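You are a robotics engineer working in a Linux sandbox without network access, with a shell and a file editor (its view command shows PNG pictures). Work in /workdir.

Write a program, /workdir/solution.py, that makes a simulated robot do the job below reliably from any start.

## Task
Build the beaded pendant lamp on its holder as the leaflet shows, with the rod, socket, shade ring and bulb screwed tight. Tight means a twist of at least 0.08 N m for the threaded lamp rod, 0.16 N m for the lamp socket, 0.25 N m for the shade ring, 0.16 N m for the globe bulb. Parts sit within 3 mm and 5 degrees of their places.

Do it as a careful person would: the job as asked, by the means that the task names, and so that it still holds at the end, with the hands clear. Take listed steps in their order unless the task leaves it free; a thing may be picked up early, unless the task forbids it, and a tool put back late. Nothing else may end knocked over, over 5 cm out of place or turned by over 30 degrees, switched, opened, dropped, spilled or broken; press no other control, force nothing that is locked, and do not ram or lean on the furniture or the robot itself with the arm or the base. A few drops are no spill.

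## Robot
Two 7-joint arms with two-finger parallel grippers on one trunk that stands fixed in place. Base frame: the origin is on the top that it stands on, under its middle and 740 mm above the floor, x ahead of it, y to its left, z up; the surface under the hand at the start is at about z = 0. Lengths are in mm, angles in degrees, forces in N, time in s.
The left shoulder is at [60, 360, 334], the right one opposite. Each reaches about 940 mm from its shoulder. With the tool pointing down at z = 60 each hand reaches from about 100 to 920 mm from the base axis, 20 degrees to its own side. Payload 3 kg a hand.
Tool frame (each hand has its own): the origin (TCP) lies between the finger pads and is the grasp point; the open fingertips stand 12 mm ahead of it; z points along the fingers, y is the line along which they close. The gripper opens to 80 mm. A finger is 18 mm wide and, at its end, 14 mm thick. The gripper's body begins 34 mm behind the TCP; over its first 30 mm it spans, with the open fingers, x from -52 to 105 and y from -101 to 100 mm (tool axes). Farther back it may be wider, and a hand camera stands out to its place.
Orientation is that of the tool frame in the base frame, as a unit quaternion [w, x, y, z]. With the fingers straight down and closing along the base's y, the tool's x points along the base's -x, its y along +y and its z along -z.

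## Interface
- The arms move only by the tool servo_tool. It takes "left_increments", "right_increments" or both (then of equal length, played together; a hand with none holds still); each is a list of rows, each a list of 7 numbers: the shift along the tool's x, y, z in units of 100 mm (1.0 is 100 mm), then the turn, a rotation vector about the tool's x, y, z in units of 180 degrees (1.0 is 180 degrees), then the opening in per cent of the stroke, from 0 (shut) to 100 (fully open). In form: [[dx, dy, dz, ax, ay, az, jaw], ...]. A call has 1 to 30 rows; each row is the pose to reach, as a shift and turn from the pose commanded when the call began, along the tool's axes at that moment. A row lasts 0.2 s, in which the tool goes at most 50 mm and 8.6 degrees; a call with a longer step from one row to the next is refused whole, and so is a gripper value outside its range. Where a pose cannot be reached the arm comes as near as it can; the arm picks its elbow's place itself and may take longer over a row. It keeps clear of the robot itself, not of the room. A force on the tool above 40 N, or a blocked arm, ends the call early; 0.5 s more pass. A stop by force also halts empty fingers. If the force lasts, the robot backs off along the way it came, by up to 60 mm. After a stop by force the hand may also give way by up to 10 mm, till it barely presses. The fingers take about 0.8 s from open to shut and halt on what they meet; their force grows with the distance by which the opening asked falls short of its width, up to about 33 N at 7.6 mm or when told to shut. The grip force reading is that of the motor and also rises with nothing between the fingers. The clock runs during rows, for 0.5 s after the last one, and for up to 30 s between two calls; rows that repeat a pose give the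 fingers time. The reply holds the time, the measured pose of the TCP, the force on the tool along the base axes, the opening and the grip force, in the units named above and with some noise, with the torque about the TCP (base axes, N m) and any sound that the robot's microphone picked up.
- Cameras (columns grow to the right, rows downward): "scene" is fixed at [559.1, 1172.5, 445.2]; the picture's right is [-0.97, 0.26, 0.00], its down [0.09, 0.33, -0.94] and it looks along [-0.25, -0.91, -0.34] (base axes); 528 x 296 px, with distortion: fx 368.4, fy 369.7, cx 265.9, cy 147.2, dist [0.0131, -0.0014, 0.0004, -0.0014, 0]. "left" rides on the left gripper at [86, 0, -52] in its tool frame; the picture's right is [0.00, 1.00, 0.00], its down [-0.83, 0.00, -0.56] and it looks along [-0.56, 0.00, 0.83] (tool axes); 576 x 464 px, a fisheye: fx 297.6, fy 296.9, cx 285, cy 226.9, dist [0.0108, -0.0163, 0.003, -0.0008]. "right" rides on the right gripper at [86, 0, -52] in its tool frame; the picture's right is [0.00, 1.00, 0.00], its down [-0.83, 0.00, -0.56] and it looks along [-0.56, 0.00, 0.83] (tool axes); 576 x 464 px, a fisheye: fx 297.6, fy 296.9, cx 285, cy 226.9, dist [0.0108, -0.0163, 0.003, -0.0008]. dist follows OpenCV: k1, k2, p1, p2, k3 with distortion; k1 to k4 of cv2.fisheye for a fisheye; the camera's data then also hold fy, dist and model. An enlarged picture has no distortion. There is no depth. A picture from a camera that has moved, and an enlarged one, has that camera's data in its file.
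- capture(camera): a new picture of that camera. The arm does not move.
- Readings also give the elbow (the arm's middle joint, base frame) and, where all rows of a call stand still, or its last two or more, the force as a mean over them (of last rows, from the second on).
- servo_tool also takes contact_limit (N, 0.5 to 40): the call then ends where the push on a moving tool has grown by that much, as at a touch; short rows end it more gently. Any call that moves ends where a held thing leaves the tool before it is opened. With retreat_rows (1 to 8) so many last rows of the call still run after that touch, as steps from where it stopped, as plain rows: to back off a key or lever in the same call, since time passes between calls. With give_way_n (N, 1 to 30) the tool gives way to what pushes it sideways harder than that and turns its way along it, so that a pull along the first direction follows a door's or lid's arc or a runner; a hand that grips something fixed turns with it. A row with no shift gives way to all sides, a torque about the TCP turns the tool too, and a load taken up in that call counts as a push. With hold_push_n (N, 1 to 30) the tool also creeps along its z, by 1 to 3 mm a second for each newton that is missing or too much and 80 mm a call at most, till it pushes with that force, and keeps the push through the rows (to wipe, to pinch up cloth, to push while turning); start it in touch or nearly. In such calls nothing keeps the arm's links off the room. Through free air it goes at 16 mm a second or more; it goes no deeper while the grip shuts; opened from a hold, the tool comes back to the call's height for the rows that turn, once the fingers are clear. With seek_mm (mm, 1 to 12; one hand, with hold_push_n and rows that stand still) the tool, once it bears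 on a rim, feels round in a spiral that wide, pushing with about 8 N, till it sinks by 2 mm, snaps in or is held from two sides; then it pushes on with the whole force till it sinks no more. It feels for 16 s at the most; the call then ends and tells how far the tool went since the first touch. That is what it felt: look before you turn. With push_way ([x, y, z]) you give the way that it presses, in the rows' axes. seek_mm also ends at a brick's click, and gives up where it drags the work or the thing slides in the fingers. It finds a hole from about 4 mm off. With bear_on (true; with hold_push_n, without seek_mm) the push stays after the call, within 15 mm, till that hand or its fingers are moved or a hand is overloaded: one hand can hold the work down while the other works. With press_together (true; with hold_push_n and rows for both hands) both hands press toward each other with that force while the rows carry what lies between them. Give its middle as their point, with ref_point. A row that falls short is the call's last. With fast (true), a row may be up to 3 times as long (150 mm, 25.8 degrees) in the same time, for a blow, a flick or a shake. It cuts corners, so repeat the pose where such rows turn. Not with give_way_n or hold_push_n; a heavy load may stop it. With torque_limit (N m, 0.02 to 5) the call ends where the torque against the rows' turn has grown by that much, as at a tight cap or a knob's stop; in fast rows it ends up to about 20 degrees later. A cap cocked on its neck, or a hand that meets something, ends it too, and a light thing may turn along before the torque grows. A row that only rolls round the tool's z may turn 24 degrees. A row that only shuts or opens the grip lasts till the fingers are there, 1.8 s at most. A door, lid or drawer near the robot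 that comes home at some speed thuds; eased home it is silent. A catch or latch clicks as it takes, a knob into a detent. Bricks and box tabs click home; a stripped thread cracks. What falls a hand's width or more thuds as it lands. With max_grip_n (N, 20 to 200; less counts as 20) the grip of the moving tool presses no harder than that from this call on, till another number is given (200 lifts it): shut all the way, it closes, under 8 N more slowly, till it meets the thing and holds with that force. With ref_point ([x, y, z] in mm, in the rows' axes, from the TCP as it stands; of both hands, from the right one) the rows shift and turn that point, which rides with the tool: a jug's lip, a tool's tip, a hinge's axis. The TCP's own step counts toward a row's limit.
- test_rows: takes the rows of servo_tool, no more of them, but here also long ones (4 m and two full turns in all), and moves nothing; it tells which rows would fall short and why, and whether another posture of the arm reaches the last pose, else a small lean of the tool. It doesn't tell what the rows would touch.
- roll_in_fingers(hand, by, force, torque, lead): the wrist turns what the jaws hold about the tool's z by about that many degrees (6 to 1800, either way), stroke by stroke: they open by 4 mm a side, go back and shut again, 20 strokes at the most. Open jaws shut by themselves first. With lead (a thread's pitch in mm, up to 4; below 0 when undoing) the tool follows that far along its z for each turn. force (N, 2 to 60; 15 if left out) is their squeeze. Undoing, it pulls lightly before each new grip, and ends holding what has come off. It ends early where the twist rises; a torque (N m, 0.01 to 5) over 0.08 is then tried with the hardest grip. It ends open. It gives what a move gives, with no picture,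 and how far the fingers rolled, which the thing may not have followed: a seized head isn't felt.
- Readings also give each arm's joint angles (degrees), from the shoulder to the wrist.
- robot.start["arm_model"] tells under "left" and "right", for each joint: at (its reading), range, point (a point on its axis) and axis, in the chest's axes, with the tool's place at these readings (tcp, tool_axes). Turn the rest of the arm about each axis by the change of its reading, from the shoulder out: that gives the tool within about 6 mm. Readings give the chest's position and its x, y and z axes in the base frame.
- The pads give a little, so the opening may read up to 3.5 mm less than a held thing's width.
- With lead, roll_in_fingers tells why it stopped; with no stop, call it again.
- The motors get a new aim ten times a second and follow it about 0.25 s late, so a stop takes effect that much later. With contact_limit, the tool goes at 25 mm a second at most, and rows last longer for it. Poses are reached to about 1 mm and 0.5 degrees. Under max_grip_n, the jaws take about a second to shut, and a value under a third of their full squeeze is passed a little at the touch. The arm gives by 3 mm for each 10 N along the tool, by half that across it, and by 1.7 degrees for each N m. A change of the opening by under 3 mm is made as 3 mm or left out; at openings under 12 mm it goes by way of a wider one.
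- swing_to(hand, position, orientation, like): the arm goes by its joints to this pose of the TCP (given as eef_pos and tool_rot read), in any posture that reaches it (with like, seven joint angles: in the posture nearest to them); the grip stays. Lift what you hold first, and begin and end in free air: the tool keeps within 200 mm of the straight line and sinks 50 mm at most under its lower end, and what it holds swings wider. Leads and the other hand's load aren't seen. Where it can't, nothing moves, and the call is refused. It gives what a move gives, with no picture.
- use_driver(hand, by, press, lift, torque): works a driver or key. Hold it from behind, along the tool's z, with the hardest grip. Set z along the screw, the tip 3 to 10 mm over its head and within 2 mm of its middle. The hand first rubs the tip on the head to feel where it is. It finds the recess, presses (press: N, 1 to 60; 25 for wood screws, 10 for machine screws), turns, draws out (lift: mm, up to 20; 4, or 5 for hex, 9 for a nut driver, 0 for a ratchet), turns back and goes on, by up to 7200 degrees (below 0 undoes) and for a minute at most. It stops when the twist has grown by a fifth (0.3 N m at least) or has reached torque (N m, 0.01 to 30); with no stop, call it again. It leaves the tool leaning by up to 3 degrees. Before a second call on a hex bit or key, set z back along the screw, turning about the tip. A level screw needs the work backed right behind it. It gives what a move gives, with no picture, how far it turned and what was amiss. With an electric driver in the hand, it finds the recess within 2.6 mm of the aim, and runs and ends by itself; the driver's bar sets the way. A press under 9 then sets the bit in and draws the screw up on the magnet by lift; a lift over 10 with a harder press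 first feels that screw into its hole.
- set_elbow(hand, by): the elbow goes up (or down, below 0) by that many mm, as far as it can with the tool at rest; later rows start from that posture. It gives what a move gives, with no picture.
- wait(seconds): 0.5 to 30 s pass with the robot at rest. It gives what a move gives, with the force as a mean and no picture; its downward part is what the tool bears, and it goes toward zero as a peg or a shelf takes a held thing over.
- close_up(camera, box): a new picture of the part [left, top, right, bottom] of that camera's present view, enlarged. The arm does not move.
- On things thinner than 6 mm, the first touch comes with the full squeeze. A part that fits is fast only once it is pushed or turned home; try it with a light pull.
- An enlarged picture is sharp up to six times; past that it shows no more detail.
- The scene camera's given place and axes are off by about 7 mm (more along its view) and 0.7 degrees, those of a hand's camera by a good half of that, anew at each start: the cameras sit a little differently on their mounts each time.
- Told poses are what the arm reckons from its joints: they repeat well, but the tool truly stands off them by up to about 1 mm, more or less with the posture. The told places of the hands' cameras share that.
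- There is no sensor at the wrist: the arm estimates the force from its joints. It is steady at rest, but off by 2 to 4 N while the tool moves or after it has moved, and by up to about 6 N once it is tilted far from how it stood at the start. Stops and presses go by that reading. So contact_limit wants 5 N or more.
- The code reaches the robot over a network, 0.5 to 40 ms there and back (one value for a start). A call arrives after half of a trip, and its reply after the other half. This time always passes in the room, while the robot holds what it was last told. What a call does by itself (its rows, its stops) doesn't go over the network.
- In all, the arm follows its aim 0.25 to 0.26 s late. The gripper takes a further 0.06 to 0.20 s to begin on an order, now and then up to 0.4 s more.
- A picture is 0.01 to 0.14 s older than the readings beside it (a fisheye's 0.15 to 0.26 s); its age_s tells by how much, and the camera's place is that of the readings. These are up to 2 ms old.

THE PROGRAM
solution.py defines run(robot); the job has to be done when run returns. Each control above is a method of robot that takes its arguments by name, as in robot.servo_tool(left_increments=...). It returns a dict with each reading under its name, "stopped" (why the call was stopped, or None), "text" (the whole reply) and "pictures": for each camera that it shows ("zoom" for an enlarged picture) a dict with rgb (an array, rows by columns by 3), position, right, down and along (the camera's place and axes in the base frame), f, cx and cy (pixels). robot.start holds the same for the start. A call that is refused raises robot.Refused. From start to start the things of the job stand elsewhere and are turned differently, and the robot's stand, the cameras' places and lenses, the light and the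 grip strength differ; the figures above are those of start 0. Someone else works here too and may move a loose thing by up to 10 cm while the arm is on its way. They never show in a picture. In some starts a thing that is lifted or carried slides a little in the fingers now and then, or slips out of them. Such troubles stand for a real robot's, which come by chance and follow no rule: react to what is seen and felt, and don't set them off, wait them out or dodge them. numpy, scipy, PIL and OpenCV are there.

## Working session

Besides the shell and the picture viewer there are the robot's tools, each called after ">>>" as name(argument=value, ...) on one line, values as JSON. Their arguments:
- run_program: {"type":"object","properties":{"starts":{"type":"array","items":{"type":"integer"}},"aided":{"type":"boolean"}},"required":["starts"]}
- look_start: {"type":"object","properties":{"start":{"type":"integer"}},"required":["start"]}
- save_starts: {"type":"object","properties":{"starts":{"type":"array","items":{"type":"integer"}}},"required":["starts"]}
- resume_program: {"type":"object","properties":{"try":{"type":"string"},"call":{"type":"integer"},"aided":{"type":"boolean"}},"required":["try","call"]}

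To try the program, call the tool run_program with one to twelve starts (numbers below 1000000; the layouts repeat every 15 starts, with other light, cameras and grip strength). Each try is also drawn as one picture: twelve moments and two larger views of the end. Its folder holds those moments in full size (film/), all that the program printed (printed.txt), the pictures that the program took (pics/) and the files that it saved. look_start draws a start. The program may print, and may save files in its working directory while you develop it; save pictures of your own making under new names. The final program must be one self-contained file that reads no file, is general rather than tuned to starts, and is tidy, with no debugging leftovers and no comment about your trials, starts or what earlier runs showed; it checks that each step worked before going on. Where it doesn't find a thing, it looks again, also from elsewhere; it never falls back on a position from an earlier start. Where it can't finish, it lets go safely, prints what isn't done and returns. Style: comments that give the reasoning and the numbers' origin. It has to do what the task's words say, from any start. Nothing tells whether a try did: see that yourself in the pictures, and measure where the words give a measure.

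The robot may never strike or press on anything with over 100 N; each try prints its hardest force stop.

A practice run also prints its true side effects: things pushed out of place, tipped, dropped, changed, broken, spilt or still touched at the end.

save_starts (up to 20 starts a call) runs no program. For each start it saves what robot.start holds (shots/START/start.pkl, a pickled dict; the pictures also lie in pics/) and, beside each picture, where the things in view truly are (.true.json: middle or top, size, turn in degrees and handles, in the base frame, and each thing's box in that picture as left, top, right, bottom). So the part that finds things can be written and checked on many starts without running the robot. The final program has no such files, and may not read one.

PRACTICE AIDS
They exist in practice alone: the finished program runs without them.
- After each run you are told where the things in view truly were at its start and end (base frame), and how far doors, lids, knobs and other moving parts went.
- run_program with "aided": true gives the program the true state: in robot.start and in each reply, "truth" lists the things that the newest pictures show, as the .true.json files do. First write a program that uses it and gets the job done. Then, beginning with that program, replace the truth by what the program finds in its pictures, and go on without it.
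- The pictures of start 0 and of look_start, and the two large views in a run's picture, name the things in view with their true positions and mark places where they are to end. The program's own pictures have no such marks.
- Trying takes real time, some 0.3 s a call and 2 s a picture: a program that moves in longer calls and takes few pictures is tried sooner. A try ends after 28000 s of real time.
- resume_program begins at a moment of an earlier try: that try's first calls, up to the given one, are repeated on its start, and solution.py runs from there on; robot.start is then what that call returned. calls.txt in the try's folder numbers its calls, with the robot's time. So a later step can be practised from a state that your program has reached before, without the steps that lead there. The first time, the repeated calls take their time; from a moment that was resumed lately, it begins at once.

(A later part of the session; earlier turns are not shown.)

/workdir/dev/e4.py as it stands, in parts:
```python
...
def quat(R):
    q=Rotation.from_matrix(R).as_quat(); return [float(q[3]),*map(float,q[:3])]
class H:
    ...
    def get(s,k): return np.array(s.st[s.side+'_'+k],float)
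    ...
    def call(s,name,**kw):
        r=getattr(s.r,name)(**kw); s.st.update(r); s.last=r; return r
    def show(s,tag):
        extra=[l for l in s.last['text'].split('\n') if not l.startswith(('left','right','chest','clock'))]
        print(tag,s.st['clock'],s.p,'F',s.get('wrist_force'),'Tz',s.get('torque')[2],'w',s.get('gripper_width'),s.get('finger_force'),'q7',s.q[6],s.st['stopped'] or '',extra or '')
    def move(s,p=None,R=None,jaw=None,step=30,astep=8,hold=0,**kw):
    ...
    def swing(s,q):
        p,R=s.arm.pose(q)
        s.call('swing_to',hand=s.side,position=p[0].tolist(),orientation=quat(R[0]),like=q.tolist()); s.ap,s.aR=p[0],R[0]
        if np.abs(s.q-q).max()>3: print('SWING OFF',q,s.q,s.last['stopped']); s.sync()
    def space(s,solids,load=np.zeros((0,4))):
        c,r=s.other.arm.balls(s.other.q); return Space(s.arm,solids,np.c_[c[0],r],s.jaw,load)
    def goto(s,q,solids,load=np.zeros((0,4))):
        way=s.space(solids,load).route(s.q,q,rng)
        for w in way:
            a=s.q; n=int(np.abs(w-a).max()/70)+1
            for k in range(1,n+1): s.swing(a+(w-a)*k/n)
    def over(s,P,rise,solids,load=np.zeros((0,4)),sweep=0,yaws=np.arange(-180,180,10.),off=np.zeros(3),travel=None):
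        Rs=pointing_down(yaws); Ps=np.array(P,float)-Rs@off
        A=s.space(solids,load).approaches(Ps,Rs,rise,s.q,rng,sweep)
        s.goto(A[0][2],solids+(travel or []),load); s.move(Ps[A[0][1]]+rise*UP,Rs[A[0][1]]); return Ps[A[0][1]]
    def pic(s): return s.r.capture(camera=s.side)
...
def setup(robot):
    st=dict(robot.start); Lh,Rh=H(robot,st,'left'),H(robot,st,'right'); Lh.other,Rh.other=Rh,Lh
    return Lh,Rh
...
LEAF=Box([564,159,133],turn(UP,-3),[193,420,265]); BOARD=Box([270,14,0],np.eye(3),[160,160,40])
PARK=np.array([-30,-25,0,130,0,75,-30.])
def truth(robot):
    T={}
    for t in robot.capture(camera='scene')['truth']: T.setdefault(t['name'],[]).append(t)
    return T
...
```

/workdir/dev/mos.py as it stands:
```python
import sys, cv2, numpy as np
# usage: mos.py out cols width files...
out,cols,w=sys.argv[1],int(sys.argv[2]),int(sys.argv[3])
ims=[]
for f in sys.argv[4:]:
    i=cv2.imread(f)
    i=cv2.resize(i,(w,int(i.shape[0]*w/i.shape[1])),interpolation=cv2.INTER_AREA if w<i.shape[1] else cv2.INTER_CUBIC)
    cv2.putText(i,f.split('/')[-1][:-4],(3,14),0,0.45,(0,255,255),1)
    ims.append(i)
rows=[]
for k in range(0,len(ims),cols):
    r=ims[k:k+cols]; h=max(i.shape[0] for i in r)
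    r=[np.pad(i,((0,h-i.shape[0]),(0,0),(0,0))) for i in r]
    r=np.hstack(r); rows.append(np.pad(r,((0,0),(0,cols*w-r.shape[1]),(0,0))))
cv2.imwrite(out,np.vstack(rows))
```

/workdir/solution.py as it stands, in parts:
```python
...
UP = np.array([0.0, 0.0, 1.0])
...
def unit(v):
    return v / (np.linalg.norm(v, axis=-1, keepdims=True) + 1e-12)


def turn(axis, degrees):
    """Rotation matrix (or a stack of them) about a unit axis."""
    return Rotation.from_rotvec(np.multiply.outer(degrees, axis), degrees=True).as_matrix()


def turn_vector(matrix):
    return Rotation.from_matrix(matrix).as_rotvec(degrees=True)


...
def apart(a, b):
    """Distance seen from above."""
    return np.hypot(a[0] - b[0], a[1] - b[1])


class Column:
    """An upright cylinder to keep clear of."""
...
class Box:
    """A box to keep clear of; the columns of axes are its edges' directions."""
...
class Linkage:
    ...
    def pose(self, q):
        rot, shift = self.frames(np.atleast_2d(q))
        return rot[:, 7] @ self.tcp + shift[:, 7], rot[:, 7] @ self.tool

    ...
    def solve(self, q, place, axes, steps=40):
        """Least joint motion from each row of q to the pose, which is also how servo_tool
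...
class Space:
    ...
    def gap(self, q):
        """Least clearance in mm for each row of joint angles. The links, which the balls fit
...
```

>>> resume_program(try="runs/007_start13", call=26, aided=true)

```text
start 13: the program ran to its end; ended at 261 s after 98 calls; force stops 1, the hardest at 40 N; side effects: none; picture: runs/008_start13/film.png
truly, at the start (base frame, mm): pendant canopy middle [461.0, 463.0, 20.0], turned -77.0 degrees; brass collar middle [369.0, 45.0, 6.0], turned -95.0 degrees; large ribbed bead middle [317.0, 320.0, 21.0], turned -80.0 degrees; brass collar middle [280.0, 111.0, 6.0], turned -58.0 degrees; medium ribbed bead middle [179.0, 451.0, 18.0], turned -86.0 degrees; brass collar middle [365.0, 99.0, 6.0], turned -90.0 degrees; small ribbed bead middle [400.0, 319.0, 14.0], turned -92.0 degrees; socket cup middle [168.0, -124.0, 7.0], turned -85.0 degrees; drum shade middle [485.0, -155.0, 20.0], turned -79.0 degrees; threaded lamp rod middle [400.0, -314.0, 111.0], turned -90.0 degrees; lamp socket middle [347.0, -213.0, 24.0], turned -62.0 degrees; shade ring middle [230.0, -287.0, 7.0], turned -78.0 degrees; globe bulb middle [400.0, -372.0, 44.0], turned -90.0 degrees; leaflet middle [564.0, 159.0, 133.0], turned -93.0 degrees
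truly, at the end (base frame, mm): pendant canopy middle [270.0, 16.0, 38.0], turned -147.0 degrees; brass collar middle [369.0, 45.0, 6.0], turned -95.0 degrees; large ribbed bead middle [316.0, 319.0, 21.0], turned -80.0 degrees; brass collar middle [270.0, 15.0, 64.0], turned -68.0 degrees; brass collar middle [412.0, 67.0, 6.0], turned -138.0 degrees; small ribbed bead middle [400.0, 319.0, 14.0], turned -92.0 degrees; socket cup middle [168.0, -124.0, 7.0], turned -85.0 degrees; drum shade middle [485.0, -155.0, 20.0], turned -79.0 degrees; threaded lamp rod middle [270.0, 15.0, 119.0], turned -27.0 degrees; lamp socket middle [347.0, -213.0, 24.0], turned -62.0 degrees; shade ring middle [230.0, -287.0, 7.0], turned -78.0 degrees; globe bulb middle [400.0, -372.0, 44.0], turned -90.0 degrees; leaflet middle [564.0, 159.0, 133.0], turned -93.0 degrees
d thing left the tool; the commanded pose is now the measured one']
SWING OFF [ -45.2  -34.2   29.9  150.1   78.4   13.7 -156.9] [ -41.3  -33.3   26.7  150.5   75.6   11.8 -155.2] None
SWING OFF [  -3.6  -38.9   60.8  147.9   39.1   60.2 -171.3] [   0.2  -35.3   57.7  148.4   35.2   57.7 -168.2] None
   true [([316.0, 319.0, 21.0], 0, [0.0, 42.0], -80.0)]
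down 237.8 [270.2  14.8 228.1] F [1.1 1.1 2. ] Tz -0.05 w 0.0 30.8 q7 -168.1 stopped in row 5 (left hand): the force on the tool changed by as much as was asked; the commanded pose now lies on the row's line, as far along as the tool got ['stops so far: 1, the hardest at 40 N', "stopped in row 5 (left hand): the force on the tool changed by as much as was asked; the commanded pose now lies on the row's line, as far along as the tool got"]
open 239.7 [270.2  14.8 228. ] F [1.2 1.2 1.3] Tz -0.06 w 65.4 0.0 q7 -168.1  ['stops so far: 1, the hardest at 40 N']
   true [([316.0, 319.0, 21.0], 0, [0.0, 42.0], -80.0)]
SWING OFF [  5.   -2.7  29.6 160.2 -24.   31.2 -89.1] [  8.   -2.8  26.4 160.4 -24.2  30.8 -88.7] None
grip brass collar 250.5 [364.9  99.1  13.4] F [0.9 1.3 0.2] Tz -0.1 w 22.5 43.7 q7 -75.6  ['stops so far: 1, the hardest at 40 N']
lift 252.0 [364.8  99.3  83.1] F [ 0.9  1.6 -1. ] Tz -0.07 w 0.0 30.5 q7 -89.0 stopped in row 5 (left hand): the held thing left the tool; the commanded pose is now the measured one ['stops so far: 1, the hardest at 40 N', 'stopped in row 5 (left hand): the held thing left the tool; the commanded pose is now the measured one']
SWING OFF [ 16.5  -5.1  26.9 156.2  13.3  41.  -78.1] [ 10.6  -5.5  33.  156.4  14.7  40.9 -79.1] None
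   true [([369.0, 45.0, 6.0], 0, [0.0, 12.0], -95.0), ([270.0, 15.0, 64.0], 0, [58.0, 70.0], -68.0), ([412.0, 67.0, 6.0], 180, [0.0, 12.0], -138.0)]
down 258.8 [269.9  13.8 228. ] F [1.3 0.5 2.7] Tz -0.12 w 0.0 30.8 q7 -69.7 stopped in row 3 (left hand): the force on the tool changed by as much as was asked; the commanded pose now lies on the row's line, as far along as the tool got ['stops so far: 1, the hardest at 40 N', "stopped in row 3 (left hand): the force on the tool changed by as much as was asked; the commanded pose now lies on the row's line, as far along as the tool got"]
open 260.5 [269.9  13.8 228. ] F [1.4 0.8 1.7] Tz -0.11 w 38.1 0.2 q7 -69.7  ['stops so far: 1, the hardest at 40 N']
   true [([369.0, 45.0, 6.0], 0, [0.0, 12.0], -95.0), ([270.0, 15.0, 64.0], 0, [58.0, 70.0], -68.0), ([412.0, 67.0, 6.0], 180, [0.0, 12.0], -138.0)]
```

```bash
cd /workdir; cut -c1-230 runs/008_start13/printed.txt | head -22; tail -50 runs/008_start13/calls.txt | tr '\n' ';'; cd runs/008_start13/pics; ls *.png | tr '\n' ' '
```

```text
grip pendant canopy 181.1 [461.9 463.2  39.8] F [ 0.5  1.3 -1.2] Tz -0.24 w 27.3 44.0 q7 -51.0 stopped in row 1 (left hand): the force on the tool passed its limit at 40 N (the readings are from after the stop); the commanded pose
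lift 182.7 [460.8 462.5 107.5] F [ 0.3  1.6 -0.7] Tz 0.14 w 27.3 44.0 q7 -53.5  ['stops so far: 1, the hardest at 40 N']
   true [([270.0, 15.0, 258.0], 0, [238.0, 278.0], -147.0)]
down 193.9 [270.1  14.2 190. ] F [ 0.6 -0.2 -0.5] Tz -0.12 w 27.3 44.6 q7 -54.1  ['stops so far: 1, the hardest at 40 N']
open 195.4 [270.   14.2 190. ] F [0.6 0.1 1.2] Tz -0.13 w 41.4 0.0 q7 -54.1  ['heard: thud', 'stops so far: 1, the hardest at 40 N']
   true [([270.0, 16.0, 38.0], 0, [18.0, 58.0], -147.0)]
SWING OFF [ 43.    0.4   5.4 167.7  -0.2  11.9 -41.3] [ 34.6   0.4  13.7 167.7  -0.2  11.9 -41.2] None
grip brass collar 204.6 [280.  110.3  13.4] F [0.7 0.8 2.7] Tz -0.07 w 22.8 43.9 q7 -27.3  ['stops so far: 1, the hardest at 40 N']
lift 206.1 [279.8 110.2  83.3] F [0.4 0.4 0.7] Tz -0.22 w 22.8 43.9 q7 -41.3  ['stops so far: 1, the hardest at 40 N']
   true [([369.0, 45.0, 6.0], 0, [0.0, 12.0], -95.0), ([270.0, 15.0, 247.0], 0, [241.0, 254.0], -68.0), ([365.0, 99.0, 6.0], 0, [0.0, 12.0], -90.0)]
down 213.8 [270.5  14.1 189.9] F [0.2 0.3 1.2] Tz -0.08 w 22.8 43.6 q7 -46.2  ['stops so far: 1, the hardest at 40 N']
open 215.4 [270.6  14.1 190. ] F [0.1 1.  1.7] Tz -0.02 w 37.8 0.1 q7 -46.7  ['heard: thud', 'stops so far: 1, the hardest at 40 N']
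   true [([369.0, 45.0, 6.0], 0, [0.0, 12.0], -95.0), ([270.0, 15.0, 64.0], 0, [58.0, 70.0], -68.0), ([365.0, 99.0, 6.0], 0, [0.0, 12.0], -90.0)]
SWING OFF [ -23.6   -1.5   16.9  134.5   77.7    2.3 -137.3] [ -16.1   -1.6    9.3  134.6   77.5    2.5 -137.5] None
SWING OFF [ -33.1   13.9   50.3  151.7  150.5  -22.  -185.9] [ -36.    14.7   54.1  152.1  147.3  -22.4 -182.2] None
grip large ribbed bead 228.8 [316.2 320.2  22.8] F [0.3 1.8 2.5] Tz -0.17 w 50.1 44.0 q7 -153.4  ['stops so far: 1, the hardest at 40 N']
lift 230.1 [316.  319.4  80.4] F [ 0.8 -0.1 -0.2] Tz -0.12 w 18.9 0.0 q7 -171.8 stopped in row 5 (left hand): the held thing left the tool; the commanded pose is now the measured one ['stops so far: 1, the hardest at 40 N', 'stopp
SWING OFF [ -45.2  -34.2   29.9  150.1   78.4   13.7 -156.9] [ -41.3  -33.3   26.7  150.5   75.6   11.8 -155.2] None
SWING OFF [  -3.6  -38.9   60.8  147.9   39.1   60.2 -171.3] [   0.2  -35.3   57.7  148.4   35.2   57.7 -168.2] None
   true [([316.0, 319.0, 21.0], 0, [0.0, 42.0], -80.0)]
down 237.8 [270.2  14.8 228.1] F [1.1 1.1 2. ] Tz -0.05 w 0.0 30.8 q7 -168.1 stopped in row 5 (left hand): the force on the tool changed by as much as was asked; the commanded pose now lies on the row's line, as far along as the t
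open 239.7 [270.2  14.8 228. ] F [1.2 1.2 1.3] Tz -0.06 w 65.4 0.0 q7 -168.1  ['stops so far: 1, the hardest at 40 N']
75 217.6 s servo_tool;76 220.3 s swing_to;77 221.9 s swing_to;78 223.6 s swing_to;79 224.9 s swing_to;80 225.7 s servo_tool;81 226.6 s servo_tool;82 227.5 s servo_tool;83 228.8 s servo_tool;84 228.8 s capture;85 228.8 s close_up;86 230.1 s servo_tool;87 232.7 s swing_to;88 234.8 s swing_to;89 235.5 s servo_tool;90 235.5 s capture;91 235.5 s capture;92 235.5 s close_up;93 236.2 s servo_tool;94 237.8 s servo_tool;95 237.8 s capture;96 239.7 s servo_tool;97 239.8 s capture;98 240.7 s servo_tool;99 240.7 s capture;100 241.8 s servo_tool;101 244.2 s swing_to;102 245.6 s swing_to;103 246.6 s swing_to;104 247.3 s servo_tool;105 248.2 s servo_tool;106 249.2 s servo_tool;107 250.5 s servo_tool;108 250.5 s capture;109 250.5 s close_up;110 252.0 s servo_tool;111 253.9 s swing_to;112 255.1 s swing_to;113 256.1 s swing_to;114 256.8 s servo_tool;115 256.8 s capture;116 256.9 s capture;117 256.9 s close_up;118 257.6 s servo_tool;119 258.8 s servo_tool;120 258.8 s capture;121 260.5 s servo_tool;122 260.5 s capture;123 261.4 s servo_tool;124 261.4 s capture;033_scene.png 043_left.png 044_zoom.png 051_scene.png 052_left.png 053_zoom.png 056_left.png 058_scene.png 060_left.png 068_left.png 069_zoom.png 075_scene.png 076_left.png 077_zoom.png 080_left.png 082_scene.png 084_left.png 095_left.png 096_zoom.png 101_scene.png 102_left.png 103_zoom.png 106_left.png 108_scene.png 110_left.png 119_left.png 120_zoom.png 127_scene.png 128_left.png 129_zoom.png 132_left.png 134_scene.png 136_left.png 
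```

```bash
cd /workdir
d=runs/008_start13/pics; python3 dev/mos.py tmp/c.png 3 440 $d/044_zoom.png $d/069_zoom.png $d/096_zoom.png $d/120_zoom.png $d/076_left.png $d/052_left.png
```

```text
(no output)
```

View /workdir/tmp/c.png

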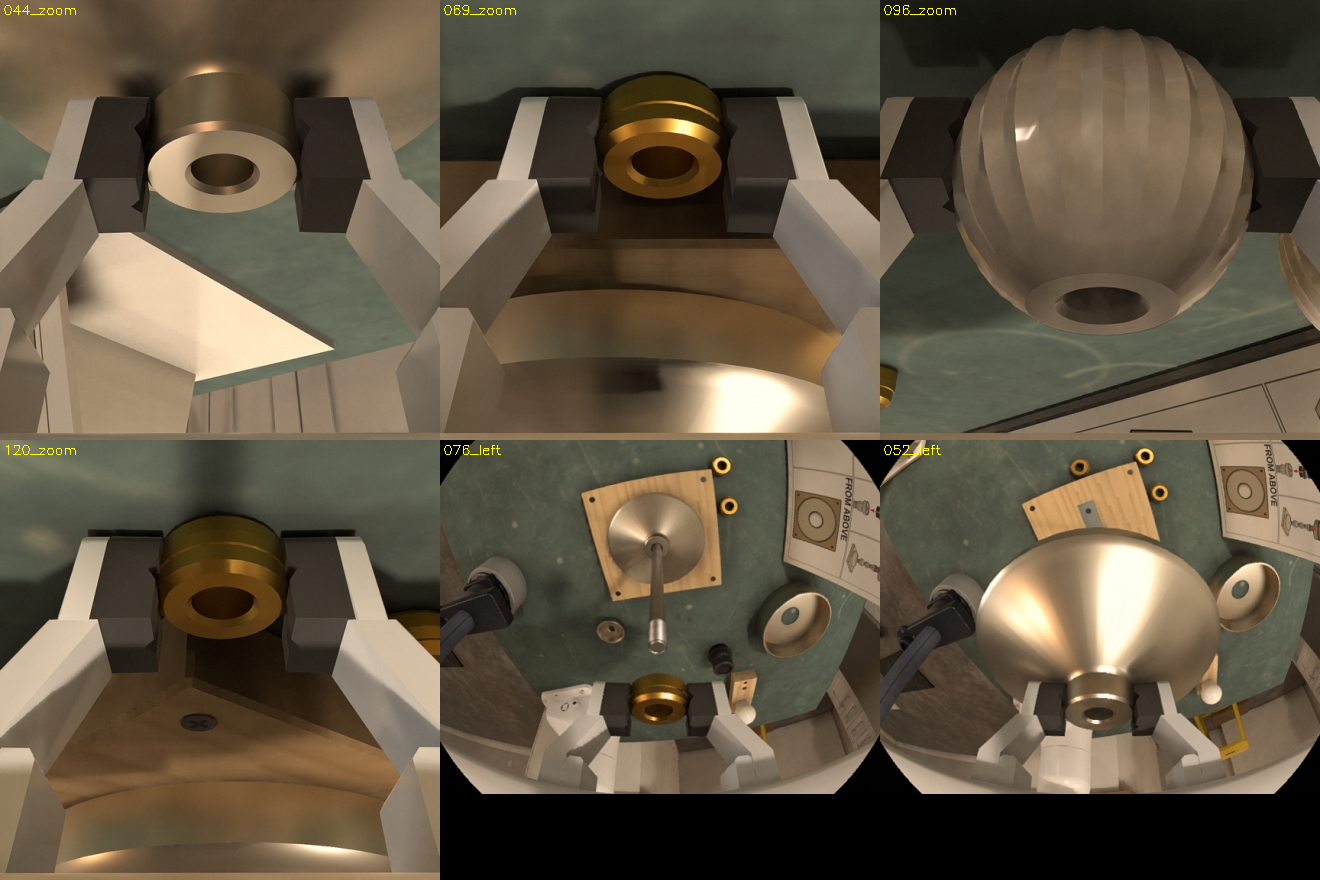

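```bash
cd /workdir; cat > dev/e7.py <<'EOF'
def run(robot):
    L,R=setup(robot)
    T=truth(robot); lf=T['leaflet'][0]; LEAF=Box(lf['centre'],turn(UP,lf['yaw']+90),[193,420,265])
    R.goto(PARK,[LEAF]); h=L
    for name,zg,w in (('brass collar',13.5,24),('small ribbed bead',14.5,34),('large ribbed bead',21,51)):
        t=max(T[name],key=lambda t:t['centre'][0]); P=np.array(t['centre'])
        h.move(jaw=w+16)
        try: h.over([P[0],P[1],zg],70,[LEAF,BOARD])
        except IndexError: continue
        for k in range(4):
            c=robot.capture(camera='left')['truth']; t=min([t for t in c if t['name']==name],key=lambda t:apart(t['centre'],P)); P=np.array(t['centre'])
            if apart(P,h.p)>40: break
            h.move([P[0],P[1],zg+30],jaw=w+16); h.move([P[0],P[1],zg],step=10); h.move(jaw=0,hold=2); w0=h.get('gripper_width')
            r=h.move([P[0],P[1],zg+100],step=15); z1=h.p[2]; s1=r['stopped']
            if not s1: r=h.move(h.ap+[0,-40,0],step=15); 
            if not r['stopped']: r=h.move(h.ap+[0,40,0],step=15)
            c=robot.capture(camera='left')['truth']; t=min([t for t in c if t['name']==name],key=lambda t:apart(t['centre'],P))
            print(name[:6],k,h.st['clock'],'w',w0,h.get('gripper_width'),'z',z1,'LOST' if r['stopped'] else '',h.st.get('heard',''),(np.array(t['centre'])-h.p) if not r['stopped'] else np.array(t['centre'])-P,t['tilt']); h.st.pop('heard',None)
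            if not r['stopped']: h.move([P[0],P[1],zg+15]); h.move([P[0],P[1],zg],step=5,contact_limit=6)
            h.move(jaw=w+16,hold=2); h.move([P[0],P[1],zg+70])
EOF
cat src/10* src/20* dev/e4.py dev/e7.py > solution.py
```

```text
(no output)
```

>>> run_program(starts=[13,1,2], aided=true)

```text
start 13: the program ran to its end; ended at 176 s after 162 calls; force stops 0; side effects: none; picture: runs/009_start13/film.png
truly, at the start (base frame, mm): pendant canopy middle [461.0, 463.0, 20.0], turned -77.0 degrees; brass collar middle [369.0, 45.0, 6.0], turned -95.0 degrees; large ribbed bead middle [317.0, 320.0, 21.0], turned -80.0 degrees; brass collar middle [280.0, 111.0, 6.0], turned -58.0 degrees; medium ribbed bead middle [179.0, 451.0, 18.0], turned -86.0 degrees; brass collar middle [365.0, 99.0, 6.0], turned -90.0 degrees; small ribbed bead middle [400.0, 319.0, 14.0], turned -92.0 degrees; socket cup middle [168.0, -124.0, 7.0], turned -85.0 degrees; drum shade middle [485.0, -155.0, 20.0], turned -79.0 degrees; threaded lamp rod middle [400.0, -314.0, 111.0], turned -90.0 degrees; lamp socket middle [347.0, -213.0, 24.0], turned -62.0 degrees; shade ring middle [230.0, -287.0, 7.0], turned -78.0 degrees; globe bulb middle [400.0, -372.0, 44.0], turned -90.0 degrees; leaflet middle [564.0, 159.0, 133.0], turned -93.0 degrees
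truly, at the end (base frame, mm): pendant canopy middle [461.0, 463.0, 20.0], turned -77.0 degrees; brass collar middle [369.0, 45.0, 6.0], turned -96.0 degrees; large ribbed bead middle [317.0, 322.0, 21.0], turned -80.0 degrees; brass collar middle [280.0, 111.0, 6.0], turned -58.0 degrees; medium ribbed bead middle [179.0, 451.0, 18.0], turned -86.0 degrees; brass collar middle [365.0, 99.0, 6.0], turned -90.0 degrees; small ribbed bead middle [400.0, 319.0, 14.0], turned -91.0 degrees; socket cup middle [168.0, -124.0, 7.0], turned -85.0 degrees; drum shade middle [485.0, -155.0, 20.0], turned -79.0 degrees; threaded lamp rod middle [400.0, -314.0, 111.0], turned -90.0 degrees; lamp socket middle [347.0, -213.0, 24.0], turned -62.0 degrees; shade ring middle [230.0, -287.0, 7.0], turned -78.0 degrees; globe bulb middle [400.0, -372.0, 44.0], turned -90.0 degrees; leaflet middle [564.0, 159.0, 133.0], turned -93.0 degrees
brass  0 17.5 w 22.8 22.8 z 113.4   [ 0.2 -0.2 -7.3] 0
brass  1 30.8 w 22.8 22.8 z 113.7   [ 0.2 -0.2 -7.2] 0
brass  2 43.5 w 22.8 22.8 z 113.4   [ 0.1  0.  -7.1] 0
brass  3 56.3 w 22.8 22.8 z 113.1   [ 0.4 -0.1 -7.4] 0
SWING OFF [ -8.8   1.4  15.3 166.   -1.7  12.7  28. ] [  3.3   1.4   3.5 165.9   0.2  12.9  26.7] None
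small  0 73.8 w 32.1 32.1 z 114.6   [-0.6 -0.2 -0.9] 0
small  1 85.9 w 32.1 32.1 z 114.7   [-0.3  0.2 -1.3] 0
small  2 98.3 w 31.8 31.8 z 115.0   [ 0.3  0.2 -0.8] 0
small  3 110.5 w 31.8 31.8 z 114.9   [-0.6  0.1 -1.1] 0
SWING OFF [ -9.7   0.4  36.  167.1  23.7  22.5  27.9] [-13.5   0.3  39.8 167.1  23.3  22.6  28.2] None
large  0 133.6 w 50.4 50.4 z 121.5   [ 0.2 -0.5 -0.3] 0
large  1 146.0 w 50.7 50.7 z 121.0   [-0.6  0.   0.2] 0
large  2 158.7 w 50.1 50.1 z 121.2   [-0.3 -0.2 -0.3] 0
large  3 171.2 w 50.7 50.7 z 121.2   [ 0.2 -0.1  0.6] 0

start 1: the program ran to its end; ended at 121 s after 108 calls; force stops 0; side effects: none; picture: runs/009_start1/film.png
truly, at the start (base frame, mm): pendant canopy middle [388.0, 480.0, 20.0], turned -80.0 degrees; brass collar middle [212.0, 157.0, 6.0], turned -63.0 degrees; large ribbed bead middle [356.0, 319.0, 21.0], turned -107.0 degrees; brass collar middle [220.0, 243.0, 6.0], turned -52.0 degrees; medium ribbed bead middle [211.0, 497.0, 18.0], turned -79.0 degrees; brass collar middle [296.0, 186.0, 6.0], turned -113.0 degrees; small ribbed bead middle [220.0, 385.0, 14.0], turned -76.0 degrees; socket cup middle [251.0, -178.0, 7.0], turned -102.0 degrees; drum shade middle [441.0, -190.0, 20.0], turned -90.0 degrees; threaded lamp rod middle [400.0, -314.0, 111.0], turned -90.0 degrees; lamp socket middle [325.0, -138.0, 24.0], turned -95.0 degrees; shade ring middle [290.0, -330.0, 7.0], turned -113.0 degrees; globe bulb middle [400.0, -372.0, 44.0], turned -90.0 degrees; leaflet middle [567.0, 124.0, 133.0], turned -89.0 degrees
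truly, at the end (base frame, mm): pendant canopy middle [388.0, 480.0, 20.0], turned -80.0 degrees; brass collar middle [212.0, 157.0, 6.0], turned -63.0 degrees; large ribbed bead middle [355.0, 318.0, 21.0], turned -106.0 degrees; brass collar middle [220.0, 243.0, 6.0], turned -52.0 degrees; medium ribbed bead middle [211.0, 497.0, 18.0], turned -79.0 degrees; brass collar middle [297.0, 182.0, 6.0], turned -115.0 degrees; small ribbed bead middle [220.0, 385.0, 14.0], turned -76.0 degrees; socket cup middle [251.0, -178.0, 7.0], turned -102.0 degrees; drum shade middle [441.0, -190.0, 20.0], turned -90.0 degrees; threaded lamp rod middle [400.0, -314.0, 111.0], turned -90.0 degrees; lamp socket middle [325.0, -138.0, 24.0], turned -95.0 degrees; shade ring middle [290.0, -330.0, 7.0], turned -113.0 degrees; globe bulb middle [400.0, -372.0, 44.0], turned -90.0 degrees; leaflet middle [567.0, 124.0, 133.0], turned -89.0 degrees
SWING OFF [  8.6  17.4  34.5 144.7 154.2 -22.9  85.9] [  6.8  17.6  37.2 145.3 151.2 -22.9  89.4] None
brass  0 21.1 w 22.7 22.7 z 114.3   [ 0.6  0.3 -7.4] 0
brass  1 33.9 w 22.7 22.7 z 113.9   [ 0.6  0.1 -7. ] 0
brass  2 46.6 w 22.7 22.7 z 114.5   [ 0.8 -0.4 -7.4] 1
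brass  3 59.4 w 22.7 22.7 z 113.7   [ 0.1  0.4 -7.9] 0
large  0 78.0 w 49.3 49.3 z 121.3   [-0.7 -0.6  0. ] 0
large  1 90.9 w 49.3 49.3 z 121.0   [0.4 0.2 0.4] 0
large  2 103.4 w 49.3 49.3 z 121.7   [ 0.2 -0.1 -0.1] 0
large  3 116.0 w 49.0 49.0 z 120.8   [0.  0.1 0. ] 0

start 2: the program ran to its end; ended at 112 s after 103 calls; force stops 0; side effects: none; picture: runs/009_start2/film.png
truly, at the start (base frame, mm): pendant canopy middle [379.0, 464.0, 20.0], turned -91.0 degrees; brass collar middle [147.0, 89.0, 6.0], turned -64.0 degrees; large ribbed bead middle [198.0, 276.0, 21.0], turned -106.0 degrees; brass collar middle [264.0, 168.0, 6.0], turned -91.0 degrees; medium ribbed bead middle [234.0, 468.0, 18.0], turned -105.0 degrees; brass collar middle [216.0, 107.0, 6.0], turned -73.0 degrees; small ribbed bead middle [369.0, 314.0, 14.0], turned -75.0 degrees; socket cup middle [271.0, -172.0, 7.0], turned -119.0 degrees; drum shade middle [390.0, -215.0, 20.0], turned -89.0 degrees; threaded lamp rod middle [400.0, -314.0, 111.0], turned -90.0 degrees; lamp socket middle [374.0, -95.0, 24.0], turned -105.0 degrees; shade ring middle [201.0, -320.0, 7.0], turned -57.0 degrees; globe bulb middle [400.0, -372.0, 44.0], turned -90.0 degrees; leaflet middle [584.0, 148.0, 133.0], turned -89.0 degrees
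truly, at the end (base frame, mm): pendant canopy middle [379.0, 464.0, 20.0], turned -91.0 degrees; brass collar middle [147.0, 89.0, 6.0], turned -64.0 degrees; large ribbed bead middle [198.0, 276.0, 21.0], turned -106.0 degrees; brass collar middle [259.0, 173.0, 6.0], turned -104.0 degrees; medium ribbed bead middle [234.0, 468.0, 18.0], turned -105.0 degrees; brass collar middle [216.0, 107.0, 6.0], turned -73.0 degrees; small ribbed bead middle [367.0, 312.0, 14.0], turned -76.0 degrees; socket cup middle [271.0, -172.0, 7.0], turned -119.0 degrees; drum shade middle [390.0, -215.0, 20.0], turned -89.0 degrees; threaded lamp rod middle [400.0, -314.0, 111.0], turned -90.0 degrees; lamp socket middle [374.0, -95.0, 24.0], turned -105.0 degrees; shade ring middle [201.0, -320.0, 7.0], turned -57.0 degrees; globe bulb middle [400.0, -372.0, 44.0], turned -90.0 degrees; leaflet middle [584.0, 148.0, 133.0], turned -89.0 degrees
SWING OFF [ 14.7   2.6  37.6 138.7  89.2  23.7   7.5] [ 23.    2.4  29.2 138.7  89.8  24.2   6.7] None
brass  0 18.6 w 23.2 23.2 z 113.7   [-0.5  0.  -7.5] 0
brass  1 31.2 w 23.2 23.2 z 114.0   [-0.6 -0.2 -7.7] 0
brass  2 43.6 w 23.2 23.2 z 113.3   [ 0.1  0.9 -7.8] 0
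brass  3 54.0 w 23.0 0.0 z 97.8 LOST  [-3.  4.  0.] 0
small  0 67.9 w 32.5 32.5 z 115.2   [-0.6 -0.1 -0.1] 0
small  1 80.4 w 32.5 32.5 z 114.4   [-0.1 -1.  -0.8] 0
small  2 93.0 w 32.5 32.5 z 114.8   [-0.1 -1.  -0.3] 0
small  3 105.5 w 32.5 32.5 z 114.7   [-0.3 -0.5 -0.7] 0
```

```bash
cd /workdir
cat > dev/e6.py <<'EOF'
def run(robot):
    L,R=setup(robot); R.jaw=17
    LAMP=Column(B,8,216); BULB=Column((400,-372),26,82)
    R.move(R.p+[0,0,60]); R.goto(PARK,[LEAF,LAMP,BOARD])
    def near(h,name,P):
        c=robot.capture(camera=h.side)['truth']; return min([t for t in c if t['name']==name],key=lambda t:apart(t['centre'],P))
    def pick(h,name,P,zg,w,extra,off=np.zeros(3),yaws=np.arange(-180,180,10.),rise=60):
        h.move(jaw=w+16)
        for k in range(4):
            G=h.over([P[0],P[1],zg],rise,[LEAF,LAMP,BOARD]+extra,off=off,yaws=yaws)
            t=near(h,name,P)
            if apart(t['centre'],P)>1.5: print('MOVED',t); P=t['centre']; continue
            h.move(G+[0,0,10]); h.move(G,step=5,contact_limit=8); h.move(jaw=0,hold=2); h.show('grip '+name); 
            h.pic(); robot.close_up(camera=h.side,box=[185,260,385,460])
            r=h.move(G+[0,0,70],step=15)
            if not r['stopped']: return
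            h.move(jaw=w+16); t=near(h,name,P); print('LOST',t); P=t['centre']
    def thread(h,name,P,zg,w,hgt,low,load=np.zeros((0,4)),extra=[],rise=60):
        pick(h,name,P,zg,w,extra,rise=rise)
        load=np.array([[0,0,zg-hgt/2,max(w,hgt)/2]]) if not len(load) else load
        h.over(B+[0,0,216+zg],25,[LEAF,BOARD],load,travel=[LAMP])
        h.move(B+[0,0,216+zg+3]); h.move(B+[0,0,low],step=4,contact_limit=8); h.show('down')
        h.move(jaw=w+14,hold=3); h.show('open'); t=near(h,name,B); print('   ',t['centre'],t['foot_top_z'],t['tilt'])
        h.move(B+[0,0,260]); h.pic()
    thread(L,'pendant canopy',(461,463),41.5,27,40,190,np.array([[35*np.cos(a),35*np.sin(a),27,27] for a in np.arange(0,6.2,.78)]))
    ex=[Column(B,62,40),Column(B,27,200)]
    thread(L,'brass collar',(280,111),13.5,24,12,190,extra=ex)
    thread(L,'large ribbed bead',(317,320),21,51,42,190,extra=ex)
    thread(L,'brass collar',(365,99),13.5,24,12,190,extra=ex+[Column((369,45),12,12)])
    thread(L,'medium ribbed bead',(179,451),17.5,42,35,190,extra=ex,rise=42)
    thread(L,'brass collar',(369,45),13.5,24,12,190,extra=ex)
    thread(L,'small ribbed bead',(400,319),14,34,28,188,extra=ex)
    L.goto(PARK,[LEAF,LAMP,BOARD])
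    thread(R,'socket cup',(168,-124),13.5,47,14,213,extra=ex)
    pick(R,'lamp socket',(347,-213),42,37,ex+[BULB,Column((485,-155),70,40)])
    R.over(B+[0,0,216+42],25,[LEAF,BOARD],np.array([[0,0,20,30.]]),sweep=80,travel=[LAMP])
    R.move(B+[0,0,216+42+3]); R.pic(); R.move(B+[0,0,240],step=2,contact_limit=6); R.show('touch'); t=near(R,'lamp socket',B); print('   ',t['centre'],t['foot_top_z'],t['tilt'])
    for i in range(4):
        R.call('roll_in_fingers',hand='right',by=1800,force=20,torque=0.24,lead=1.0); R.show('roll'); t=near(R,'lamp socket',B); print('   ',t['centre'],t['foot_top_z'],t['tilt'],t['yaw'])
        if R.last['stopped']: break
EOF
sed -i "s/extra=\[l for l in s.last\['text'\].split('\\\\n') if not l.startswith(('left','right','chest','clock'))\]/extra=[l for l in s.last['text'].split('\\\\n') if not l.startswith(('left','right','chest','clock','stop'))]/; s/s.st\['stopped'\] or ''/(s.st['stopped'] or '')[:80]/; s/>3: print('SWING OFF'/>10: print('SWING OFF'/" dev/e4.py
cat src/10* src/20* dev/e4.py dev/e6.py > solution.py
```

```text
(no output)
```

>>> resume_program(try="runs/007_start13", call=26, aided=true)

```text
start 13: the program crashed; ended at 235 s after 58 calls; force stops 0; side effects: pd bead large is still touched; picture: runs/010_start13/film.png
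truly, at the start (base frame, mm): pendant canopy middle [461.0, 463.0, 20.0], turned -77.0 degrees; brass collar middle [369.0, 45.0, 6.0], turned -95.0 degrees; large ribbed bead middle [317.0, 320.0, 21.0], turned -80.0 degrees; brass collar middle [280.0, 111.0, 6.0], turned -58.0 degrees; medium ribbed bead middle [179.0, 451.0, 18.0], turned -86.0 degrees; brass collar middle [365.0, 99.0, 6.0], turned -90.0 degrees; small ribbed bead middle [400.0, 319.0, 14.0], turned -92.0 degrees; socket cup middle [168.0, -124.0, 7.0], turned -85.0 degrees; drum shade middle [485.0, -155.0, 20.0], turned -79.0 degrees; threaded lamp rod middle [400.0, -314.0, 111.0], turned -90.0 degrees; lamp socket middle [347.0, -213.0, 24.0], turned -62.0 degrees; shade ring middle [230.0, -287.0, 7.0], turned -78.0 degrees; globe bulb middle [400.0, -372.0, 44.0], turned -90.0 degrees; leaflet middle [564.0, 159.0, 133.0], turned -93.0 degrees
truly, at the end (base frame, mm): pendant canopy middle [269.0, 15.0, 38.0], turned -149.0 degrees; brass collar middle [369.0, 45.0, 6.0], turned -95.0 degrees; large ribbed bead middle [557.0, 450.0, 408.0], turned -77.0 degrees; brass collar middle [270.0, 15.0, 64.0], turned -68.0 degrees; medium ribbed bead middle [179.0, 451.0, 18.0], turned -86.0 degrees; brass collar middle [365.0, 99.0, 6.0], turned -90.0 degrees; small ribbed bead middle [400.0, 319.0, 14.0], turned -92.0 degrees; socket cup middle [168.0, -124.0, 7.0], turned -85.0 degrees; drum shade middle [485.0, -155.0, 20.0], turned -79.0 degrees; threaded lamp rod middle [270.0, 15.0, 119.0], turned -27.0 degrees; lamp socket middle [347.0, -213.0, 24.0], turned -62.0 degrees; shade ring middle [230.0, -287.0, 7.0], turned -78.0 degrees; globe bulb middle [400.0, -372.0, 44.0],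 turned -90.0 degrees; leaflet middle [564.0, 159.0, 133.0], turned -93.0 degrees
grip pendant canopy 181.8 [460.8 463.4  41.1] F [1.1 1.6 1.3] Tz -0.13 w 27.3 43.7 q7 -51.2  
down 195.9 [269.8  14.5 189.9] F [0.1 2.2 0.7] Tz -0.05 w 27.3 43.7 q7 -54.1  
open 197.4 [269.8  14.6 189.9] F [-0.1  2.   2.1] Tz -0.1 w 41.1 0.0 q7 -54.1  ['heard: thud']
    [269.0, 15.0, 38.0] [18.0, 58.0] 0
grip brass collar 206.4 [279.9 110.4  13.5] F [0.3 1.4 1.7] Tz -0.09 w 22.8 44.0 q7 -37.3  
down 216.0 [270.1  14.1 189.5] F [0.6 0.8 0.9] Tz -0.03 w 22.8 44.4 q7 -43.9  
open 217.5 [270.   14.4 190.3] F [0.3 0.8 1. ] Tz 0.05 w 37.8 0.1 q7 -43.9  ['heard: thud']
    [270.0, 15.0, 64.0] [58.0, 70.0] 0
grip large ribbed bead 229.6 [316.6 319.7  21.7] F [0.2 1.2 1.8] Tz -0.09 w 50.1 43.8 q7 -19.2  
Traceback (most recent call last):
  File "solution.py", line 391, in run
    thread(L,'large ribbed bead',(317,320),21,51,42,190,extra=ex)
    ~~~~~~^^^^^^^^^^^^^^^^^^^^^^^^^^^^^^^^^^^^^^^^^^^^^^^^^^^^^^^
  File "solution.py", line 384, in thread
    h.over(B+[0,0,216+zg],25,[LEAF,BOARD],load,travel=[LAMP])
    ~~~~~~^^^^^^^^^^^^^^^^^^^^^^^^^^^^^^^^^^^^^^^^^^^^^^^^^^^
  File "solution.py", line 350, in over
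    s.goto(A[0][2],solids+(travel or []),load); s.move(Ps[A[0][1]]+rise*UP,Rs[A[0][1]]); return Ps[A[0][1]]
    ~~~~~~^^^^^^^^^^^^^^^^^^^^^^^^^^^^^^^^^^^^
  File "solution.py", line 346, in goto
    for k in range(1,n+1): s.swing(a+(w-a)*k/n)
                           ~~~~~~~^^^^^^^^^^^^^
  File "solution.py", line 338, in swing
    s.call('swing_to',hand=s.side,position=p[0].tolist(),orientation=quat(R[0]),like=q.tolist()); s.ap,s.aR=p[0],R[0]
    ~~~~~~^^^^^^^^^^^^^^^^^^^^^^^^^^^^^^^^^^^^^^^^^^^^^^^^^^^^^^^^^^^^^^^^^^^^^^^^^^^^^^^^^^^^^^
  File "solution.py", line 323, in call
    r=getattr(s.r,name)(**kw); s.st.update(r); s.last=r; return r
Refused: it found no way there; nothing moved
```

```bash
cd /workdir; python3 - <<'EOF'
s=open('dev/e4.py').read()
s=s.replace("""        s.call('swing_to',hand=s.side,position=p[0].tolist(),orientation=quat(R[0]),like=q.tolist()); s.ap,s.aR=p[0],R[0]
""","""        try: s.call('swing_to',hand=s.side,position=p[0].tolist(),orientation=quat(R[0]),like=q.tolist())
        except s.r.Refused as e:
            a=s.q; print('REFUSED',a,q,s.arm.pose(np.linspace(a,q,4))[0].round().tolist(),s.space([]).gap(np.linspace(a,q,6)),e)
            if np.abs(a-q).max()<10: raise
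            s.swing((a+q)/2); s.swing(q); return
        s.ap,s.aR=p[0],R[0]
""")
open('dev/e4.py','w').write(s)
EOF
cat src/10* src/20* dev/e4.py dev/e6.py > solution.py
```

```text
(no output)
```

>>> resume_program(try="runs/007_start13", call=26, aided=true)

```text
start 13: the program crashed; ended at 280 s after 102 calls; force stops 0; side effects: none; picture: runs/011_start13/film.png
truly, at the start (base frame, mm): pendant canopy middle [461.0, 463.0, 20.0], turned -77.0 degrees; brass collar middle [369.0, 45.0, 6.0], turned -95.0 degrees; large ribbed bead middle [317.0, 320.0, 21.0], turned -80.0 degrees; brass collar middle [280.0, 111.0, 6.0], turned -58.0 degrees; medium ribbed bead middle [179.0, 451.0, 18.0], turned -86.0 degrees; brass collar middle [365.0, 99.0, 6.0], turned -90.0 degrees; small ribbed bead middle [400.0, 319.0, 14.0], turned -92.0 degrees; socket cup middle [168.0, -124.0, 7.0], turned -85.0 degrees; drum shade middle [485.0, -155.0, 20.0], turned -79.0 degrees; threaded lamp rod middle [400.0, -314.0, 111.0], turned -90.0 degrees; lamp socket middle [347.0, -213.0, 24.0], turned -62.0 degrees; shade ring middle [230.0, -287.0, 7.0], turned -78.0 degrees; globe bulb middle [400.0, -372.0, 44.0], turned -90.0 degrees; leaflet middle [564.0, 159.0, 133.0], turned -93.0 degrees
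truly, at the end (base frame, mm): pendant canopy middle [270.0, 15.0, 38.0], turned -151.0 degrees; brass collar middle [369.0, 45.0, 6.0], turned -95.0 degrees; large ribbed bead middle [270.0, 14.0, 91.0], turned 100.0 degrees; brass collar middle [271.0, 15.0, 64.0], turned -68.0 degrees; brass collar middle [270.0, 15.0, 118.0], turned -60.0 degrees; small ribbed bead middle [400.0, 319.0, 14.0], turned -92.0 degrees; socket cup middle [168.0, -124.0, 7.0], turned -85.0 degrees; drum shade middle [485.0, -155.0, 20.0], turned -79.0 degrees; threaded lamp rod middle [270.0, 15.0, 119.0], turned -27.0 degrees; lamp socket middle [347.0, -213.0, 24.0], turned -62.0 degrees; shade ring middle [230.0, -287.0, 7.0], turned -78.0 degrees; globe bulb middle [400.0, -372.0, 44.0], turned -90.0 degrees
    ~~~~~~^^^^^^^^^^^^^^^^^^^^^^^^^^^^^^^^^^^^^^^^^^^^^^^^^^^^^^^^^^^^^^^^^^^^^^^^^^^^^^^^^^^^^^
  File "solution.py", line 323, in call
    r=getattr(s.r,name)(**kw); s.st.update(r); s.last=r; return r
    return self._answer()
           ~~~~~~~~~~~~^^
Refused: it found no way there; nothing moved

During handling of the above exception, another exception occurred:

Traceback (most recent call last):
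  File "solution.py", line 398, in run
    thread(L,'medium ribbed bead',(179,451),17.5,42,35,190,extra=ex,rise=42)
    ~~~~~~^^^^^^^^^^^^^^^^^^^^^^^^^^^^^^^^^^^^^^^^^^^^^^^^^^^^^^^^^^^^^^^^^^
  File "solution.py", line 387, in thread
    pick(h,name,P,zg,w,extra,rise=rise)
    ~~~~^^^^^^^^^^^^^^^^^^^^^^^^^^^^^^^
  File "solution.py", line 378, in pick
    G=h.over([P[0],P[1],zg],rise,[LEAF,LAMP,BOARD]+extra,off=off,yaws=yaws)
  File "solution.py", line 355, in over
    s.goto(A[0][2],solids+(travel or []),load); s.move(Ps[A[0][1]]+rise*UP,Rs[A[0][1]]); return Ps[A[0][1]]
    ~~~~~~^^^^^^^^^^^^^^^^^^^^^^^^^^^^^^^^^^^^
  File "solution.py", line 351, in goto
    for k in range(1,n+1): s.swing(a+(w-a)*k/n)
                           ~~~~~~~^^^^^^^^^^^^^
  File "solution.py", line 342, in swing
    s.swing((a+q)/2); s.swing(q); return
                      ~~~~~~~^^^
  File "solution.py", line 342, in swing
    s.swing((a+q)/2); s.swing(q); return
                      ~~~~~~~^^^
  File "solution.py", line 342, in swing
    s.swing((a+q)/2); s.swing(q); return
                      ~~~~~~~^^^
  File "solution.py", line 338, in swing
    try: s.call('swing_to',hand=s.side,position=p[0].tolist(),orientation=quat(R[0]),like=q.tolist())
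         ~~~~~~^^^^^^^^^^^^^^^^^^^^^^^^^^^^^^^^^^^^^^^^^^^^^^^^^^^^^^^^^^^^^^^^^^^^^^^^^^^^^^^^^^^^^^
  File "solution.py", line 323, in call
    r=getattr(s.r,name)(**kw); s.st.update(r); s.last=r; return r
Refused: it found no way there; nothing moved
```

```bash
cd /workdir; grep -E "REFUSED|SWING|LOST|MOVED" runs/011_start13/printed.txt | cut -c1-360
```

```text
REFUSED [-26.    7.8  52.1 157.6 117.5 -13.1 -34.2] [  7.3 -19.1  48.7 165.4  83.5  15.  -39.9] [[370.0, 313.0, 98.0], [389.0, 245.0, 124.0], [376.0, 170.0, 151.0], [332.0, 105.0, 175.0]] [54.8 43.9 35.2 29.2 25.8 24.4] it found no way there; nothing moved
REFUSED [-28.2 -16.1  15.  164.4  99.3  13.7  -3.5] [-46.7   5.7  19.7 169.1 160.6  -5.8  12.3] [[412.0, 494.0, 185.0], [338.0, 516.0, 126.0], [254.0, 501.0, 82.0], [179.0, 451.0, 59.0]] [57.4 54.  53.3 57.7 58.5 41.1] it found no way there; nothing moved
REFUSED [-33.6  -5.2  13.1 166.7 130.5   3.6   3.5] [-46.7   5.7  19.7 169.1 160.6  -5.8  12.3] [[295.0, 514.0, 102.0], [253.0, 502.0, 82.0], [213.0, 481.0, 68.0], [179.0, 451.0, 59.0]] [61.3 62.8 63.1 58.6 52.6 41.1] it found no way there; nothing moved
REFUSED [-35.8   0.2  11.2 167.7 147.6  -1.    4.9] [-46.7   5.7  19.7 169.1 160.6  -5.8  12.3] [[232.0, 493.0, 74.0], [213.0, 481.0, 68.0], [195.0, 467.0, 63.0], [179.0, 451.0, 59.0]] [62.  58.7 55.9 53.3 48.2 41.1] it found no way there; nothing moved
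REFUSED [-37.4   2.5  14.2 169.3 149.1  -3.1  16.1] [-46.7   5.7  19.7 169.1 160.6  -5.8  12.3] [[204.0, 474.0, 66.0], [195.0, 467.0, 63.0], [186.0, 460.0, 61.0], [179.0, 451.0, 59.0]] [55.  53.8 51.6 48.7 44.9 41.1] it found no way there; nothing moved
REFUSED [-43.8   3.9  20.2 169.7 151.8  -4.6  18.8] [-46.7   5.7  19.7 169.1 160.6  -5.8  12.3] [[190.0, 464.0, 63.0], [186.0, 460.0, 61.0], [182.0, 455.0, 60.0], [179.0, 451.0, 59.0]] [49.5 48.1 46.5 44.6 42.8 41.1] it found no way there; nothing moved
```

```bash
cd /workdir
tail -8 runs/011_start13/calls.txt; cat > dev/e8.py <<'EOF'
def run(robot):
    L,R=setup(robot); h=L; h.jaw=58
    def test(p,Rt=None):
        Rt=h.aR if Rt is None else Rt
        d=h.aR.T@(np.array(p)-h.ap); rv=turn_vector(h.aR.T@Rt)
        r=robot.test_rows(left_increments=[[*map(float,d*f/100),*map(float,rv*f/180),70] for f in np.linspace(.1,1,10)])
        q=h.q
        for f in np.linspace(.1,1,10): q,ok=h.arm.solve(q,h.ap+(np.array(p)-h.ap)*f,h.aR@turn(unit(rv),np.linalg.norm(rv)*f))
        print(p,q[0],ok,h.space([]).gap(q),r['text'][:330])
    print(h.q,h.p,h.R[:,0])
    test([179,451,59]); test([179,451,20]); test([160,440,60]); test([144,473,60]); test([140,430,60])
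    h.move([179,451,59]); h.show('m'); print(h.q)
    h.move([179,451,20],step=8,contact_limit=8); h.show('m'); print(h.q)
    h.move([179,451,59]); 
    for yaw in (-60,60,120): test([179,451,59],turn(UP,yaw)@h.aR)
    h.move([150,440,59],step=5,contact_limit=8); h.show('m'); print(h.q,h.space([]).gap(h.q[None]))
EOF
cat src/10* src/20* dev/e4.py dev/e8.py > solution.py
```

```text
115 270.0 s capture
116 271.1 s servo_tool
117 273.5 s swing_to
118 275.6 s swing_to
119 277.1 s swing_to
120 278.3 s swing_to
121 279.1 s swing_to
122 280.0 s swing_to
```

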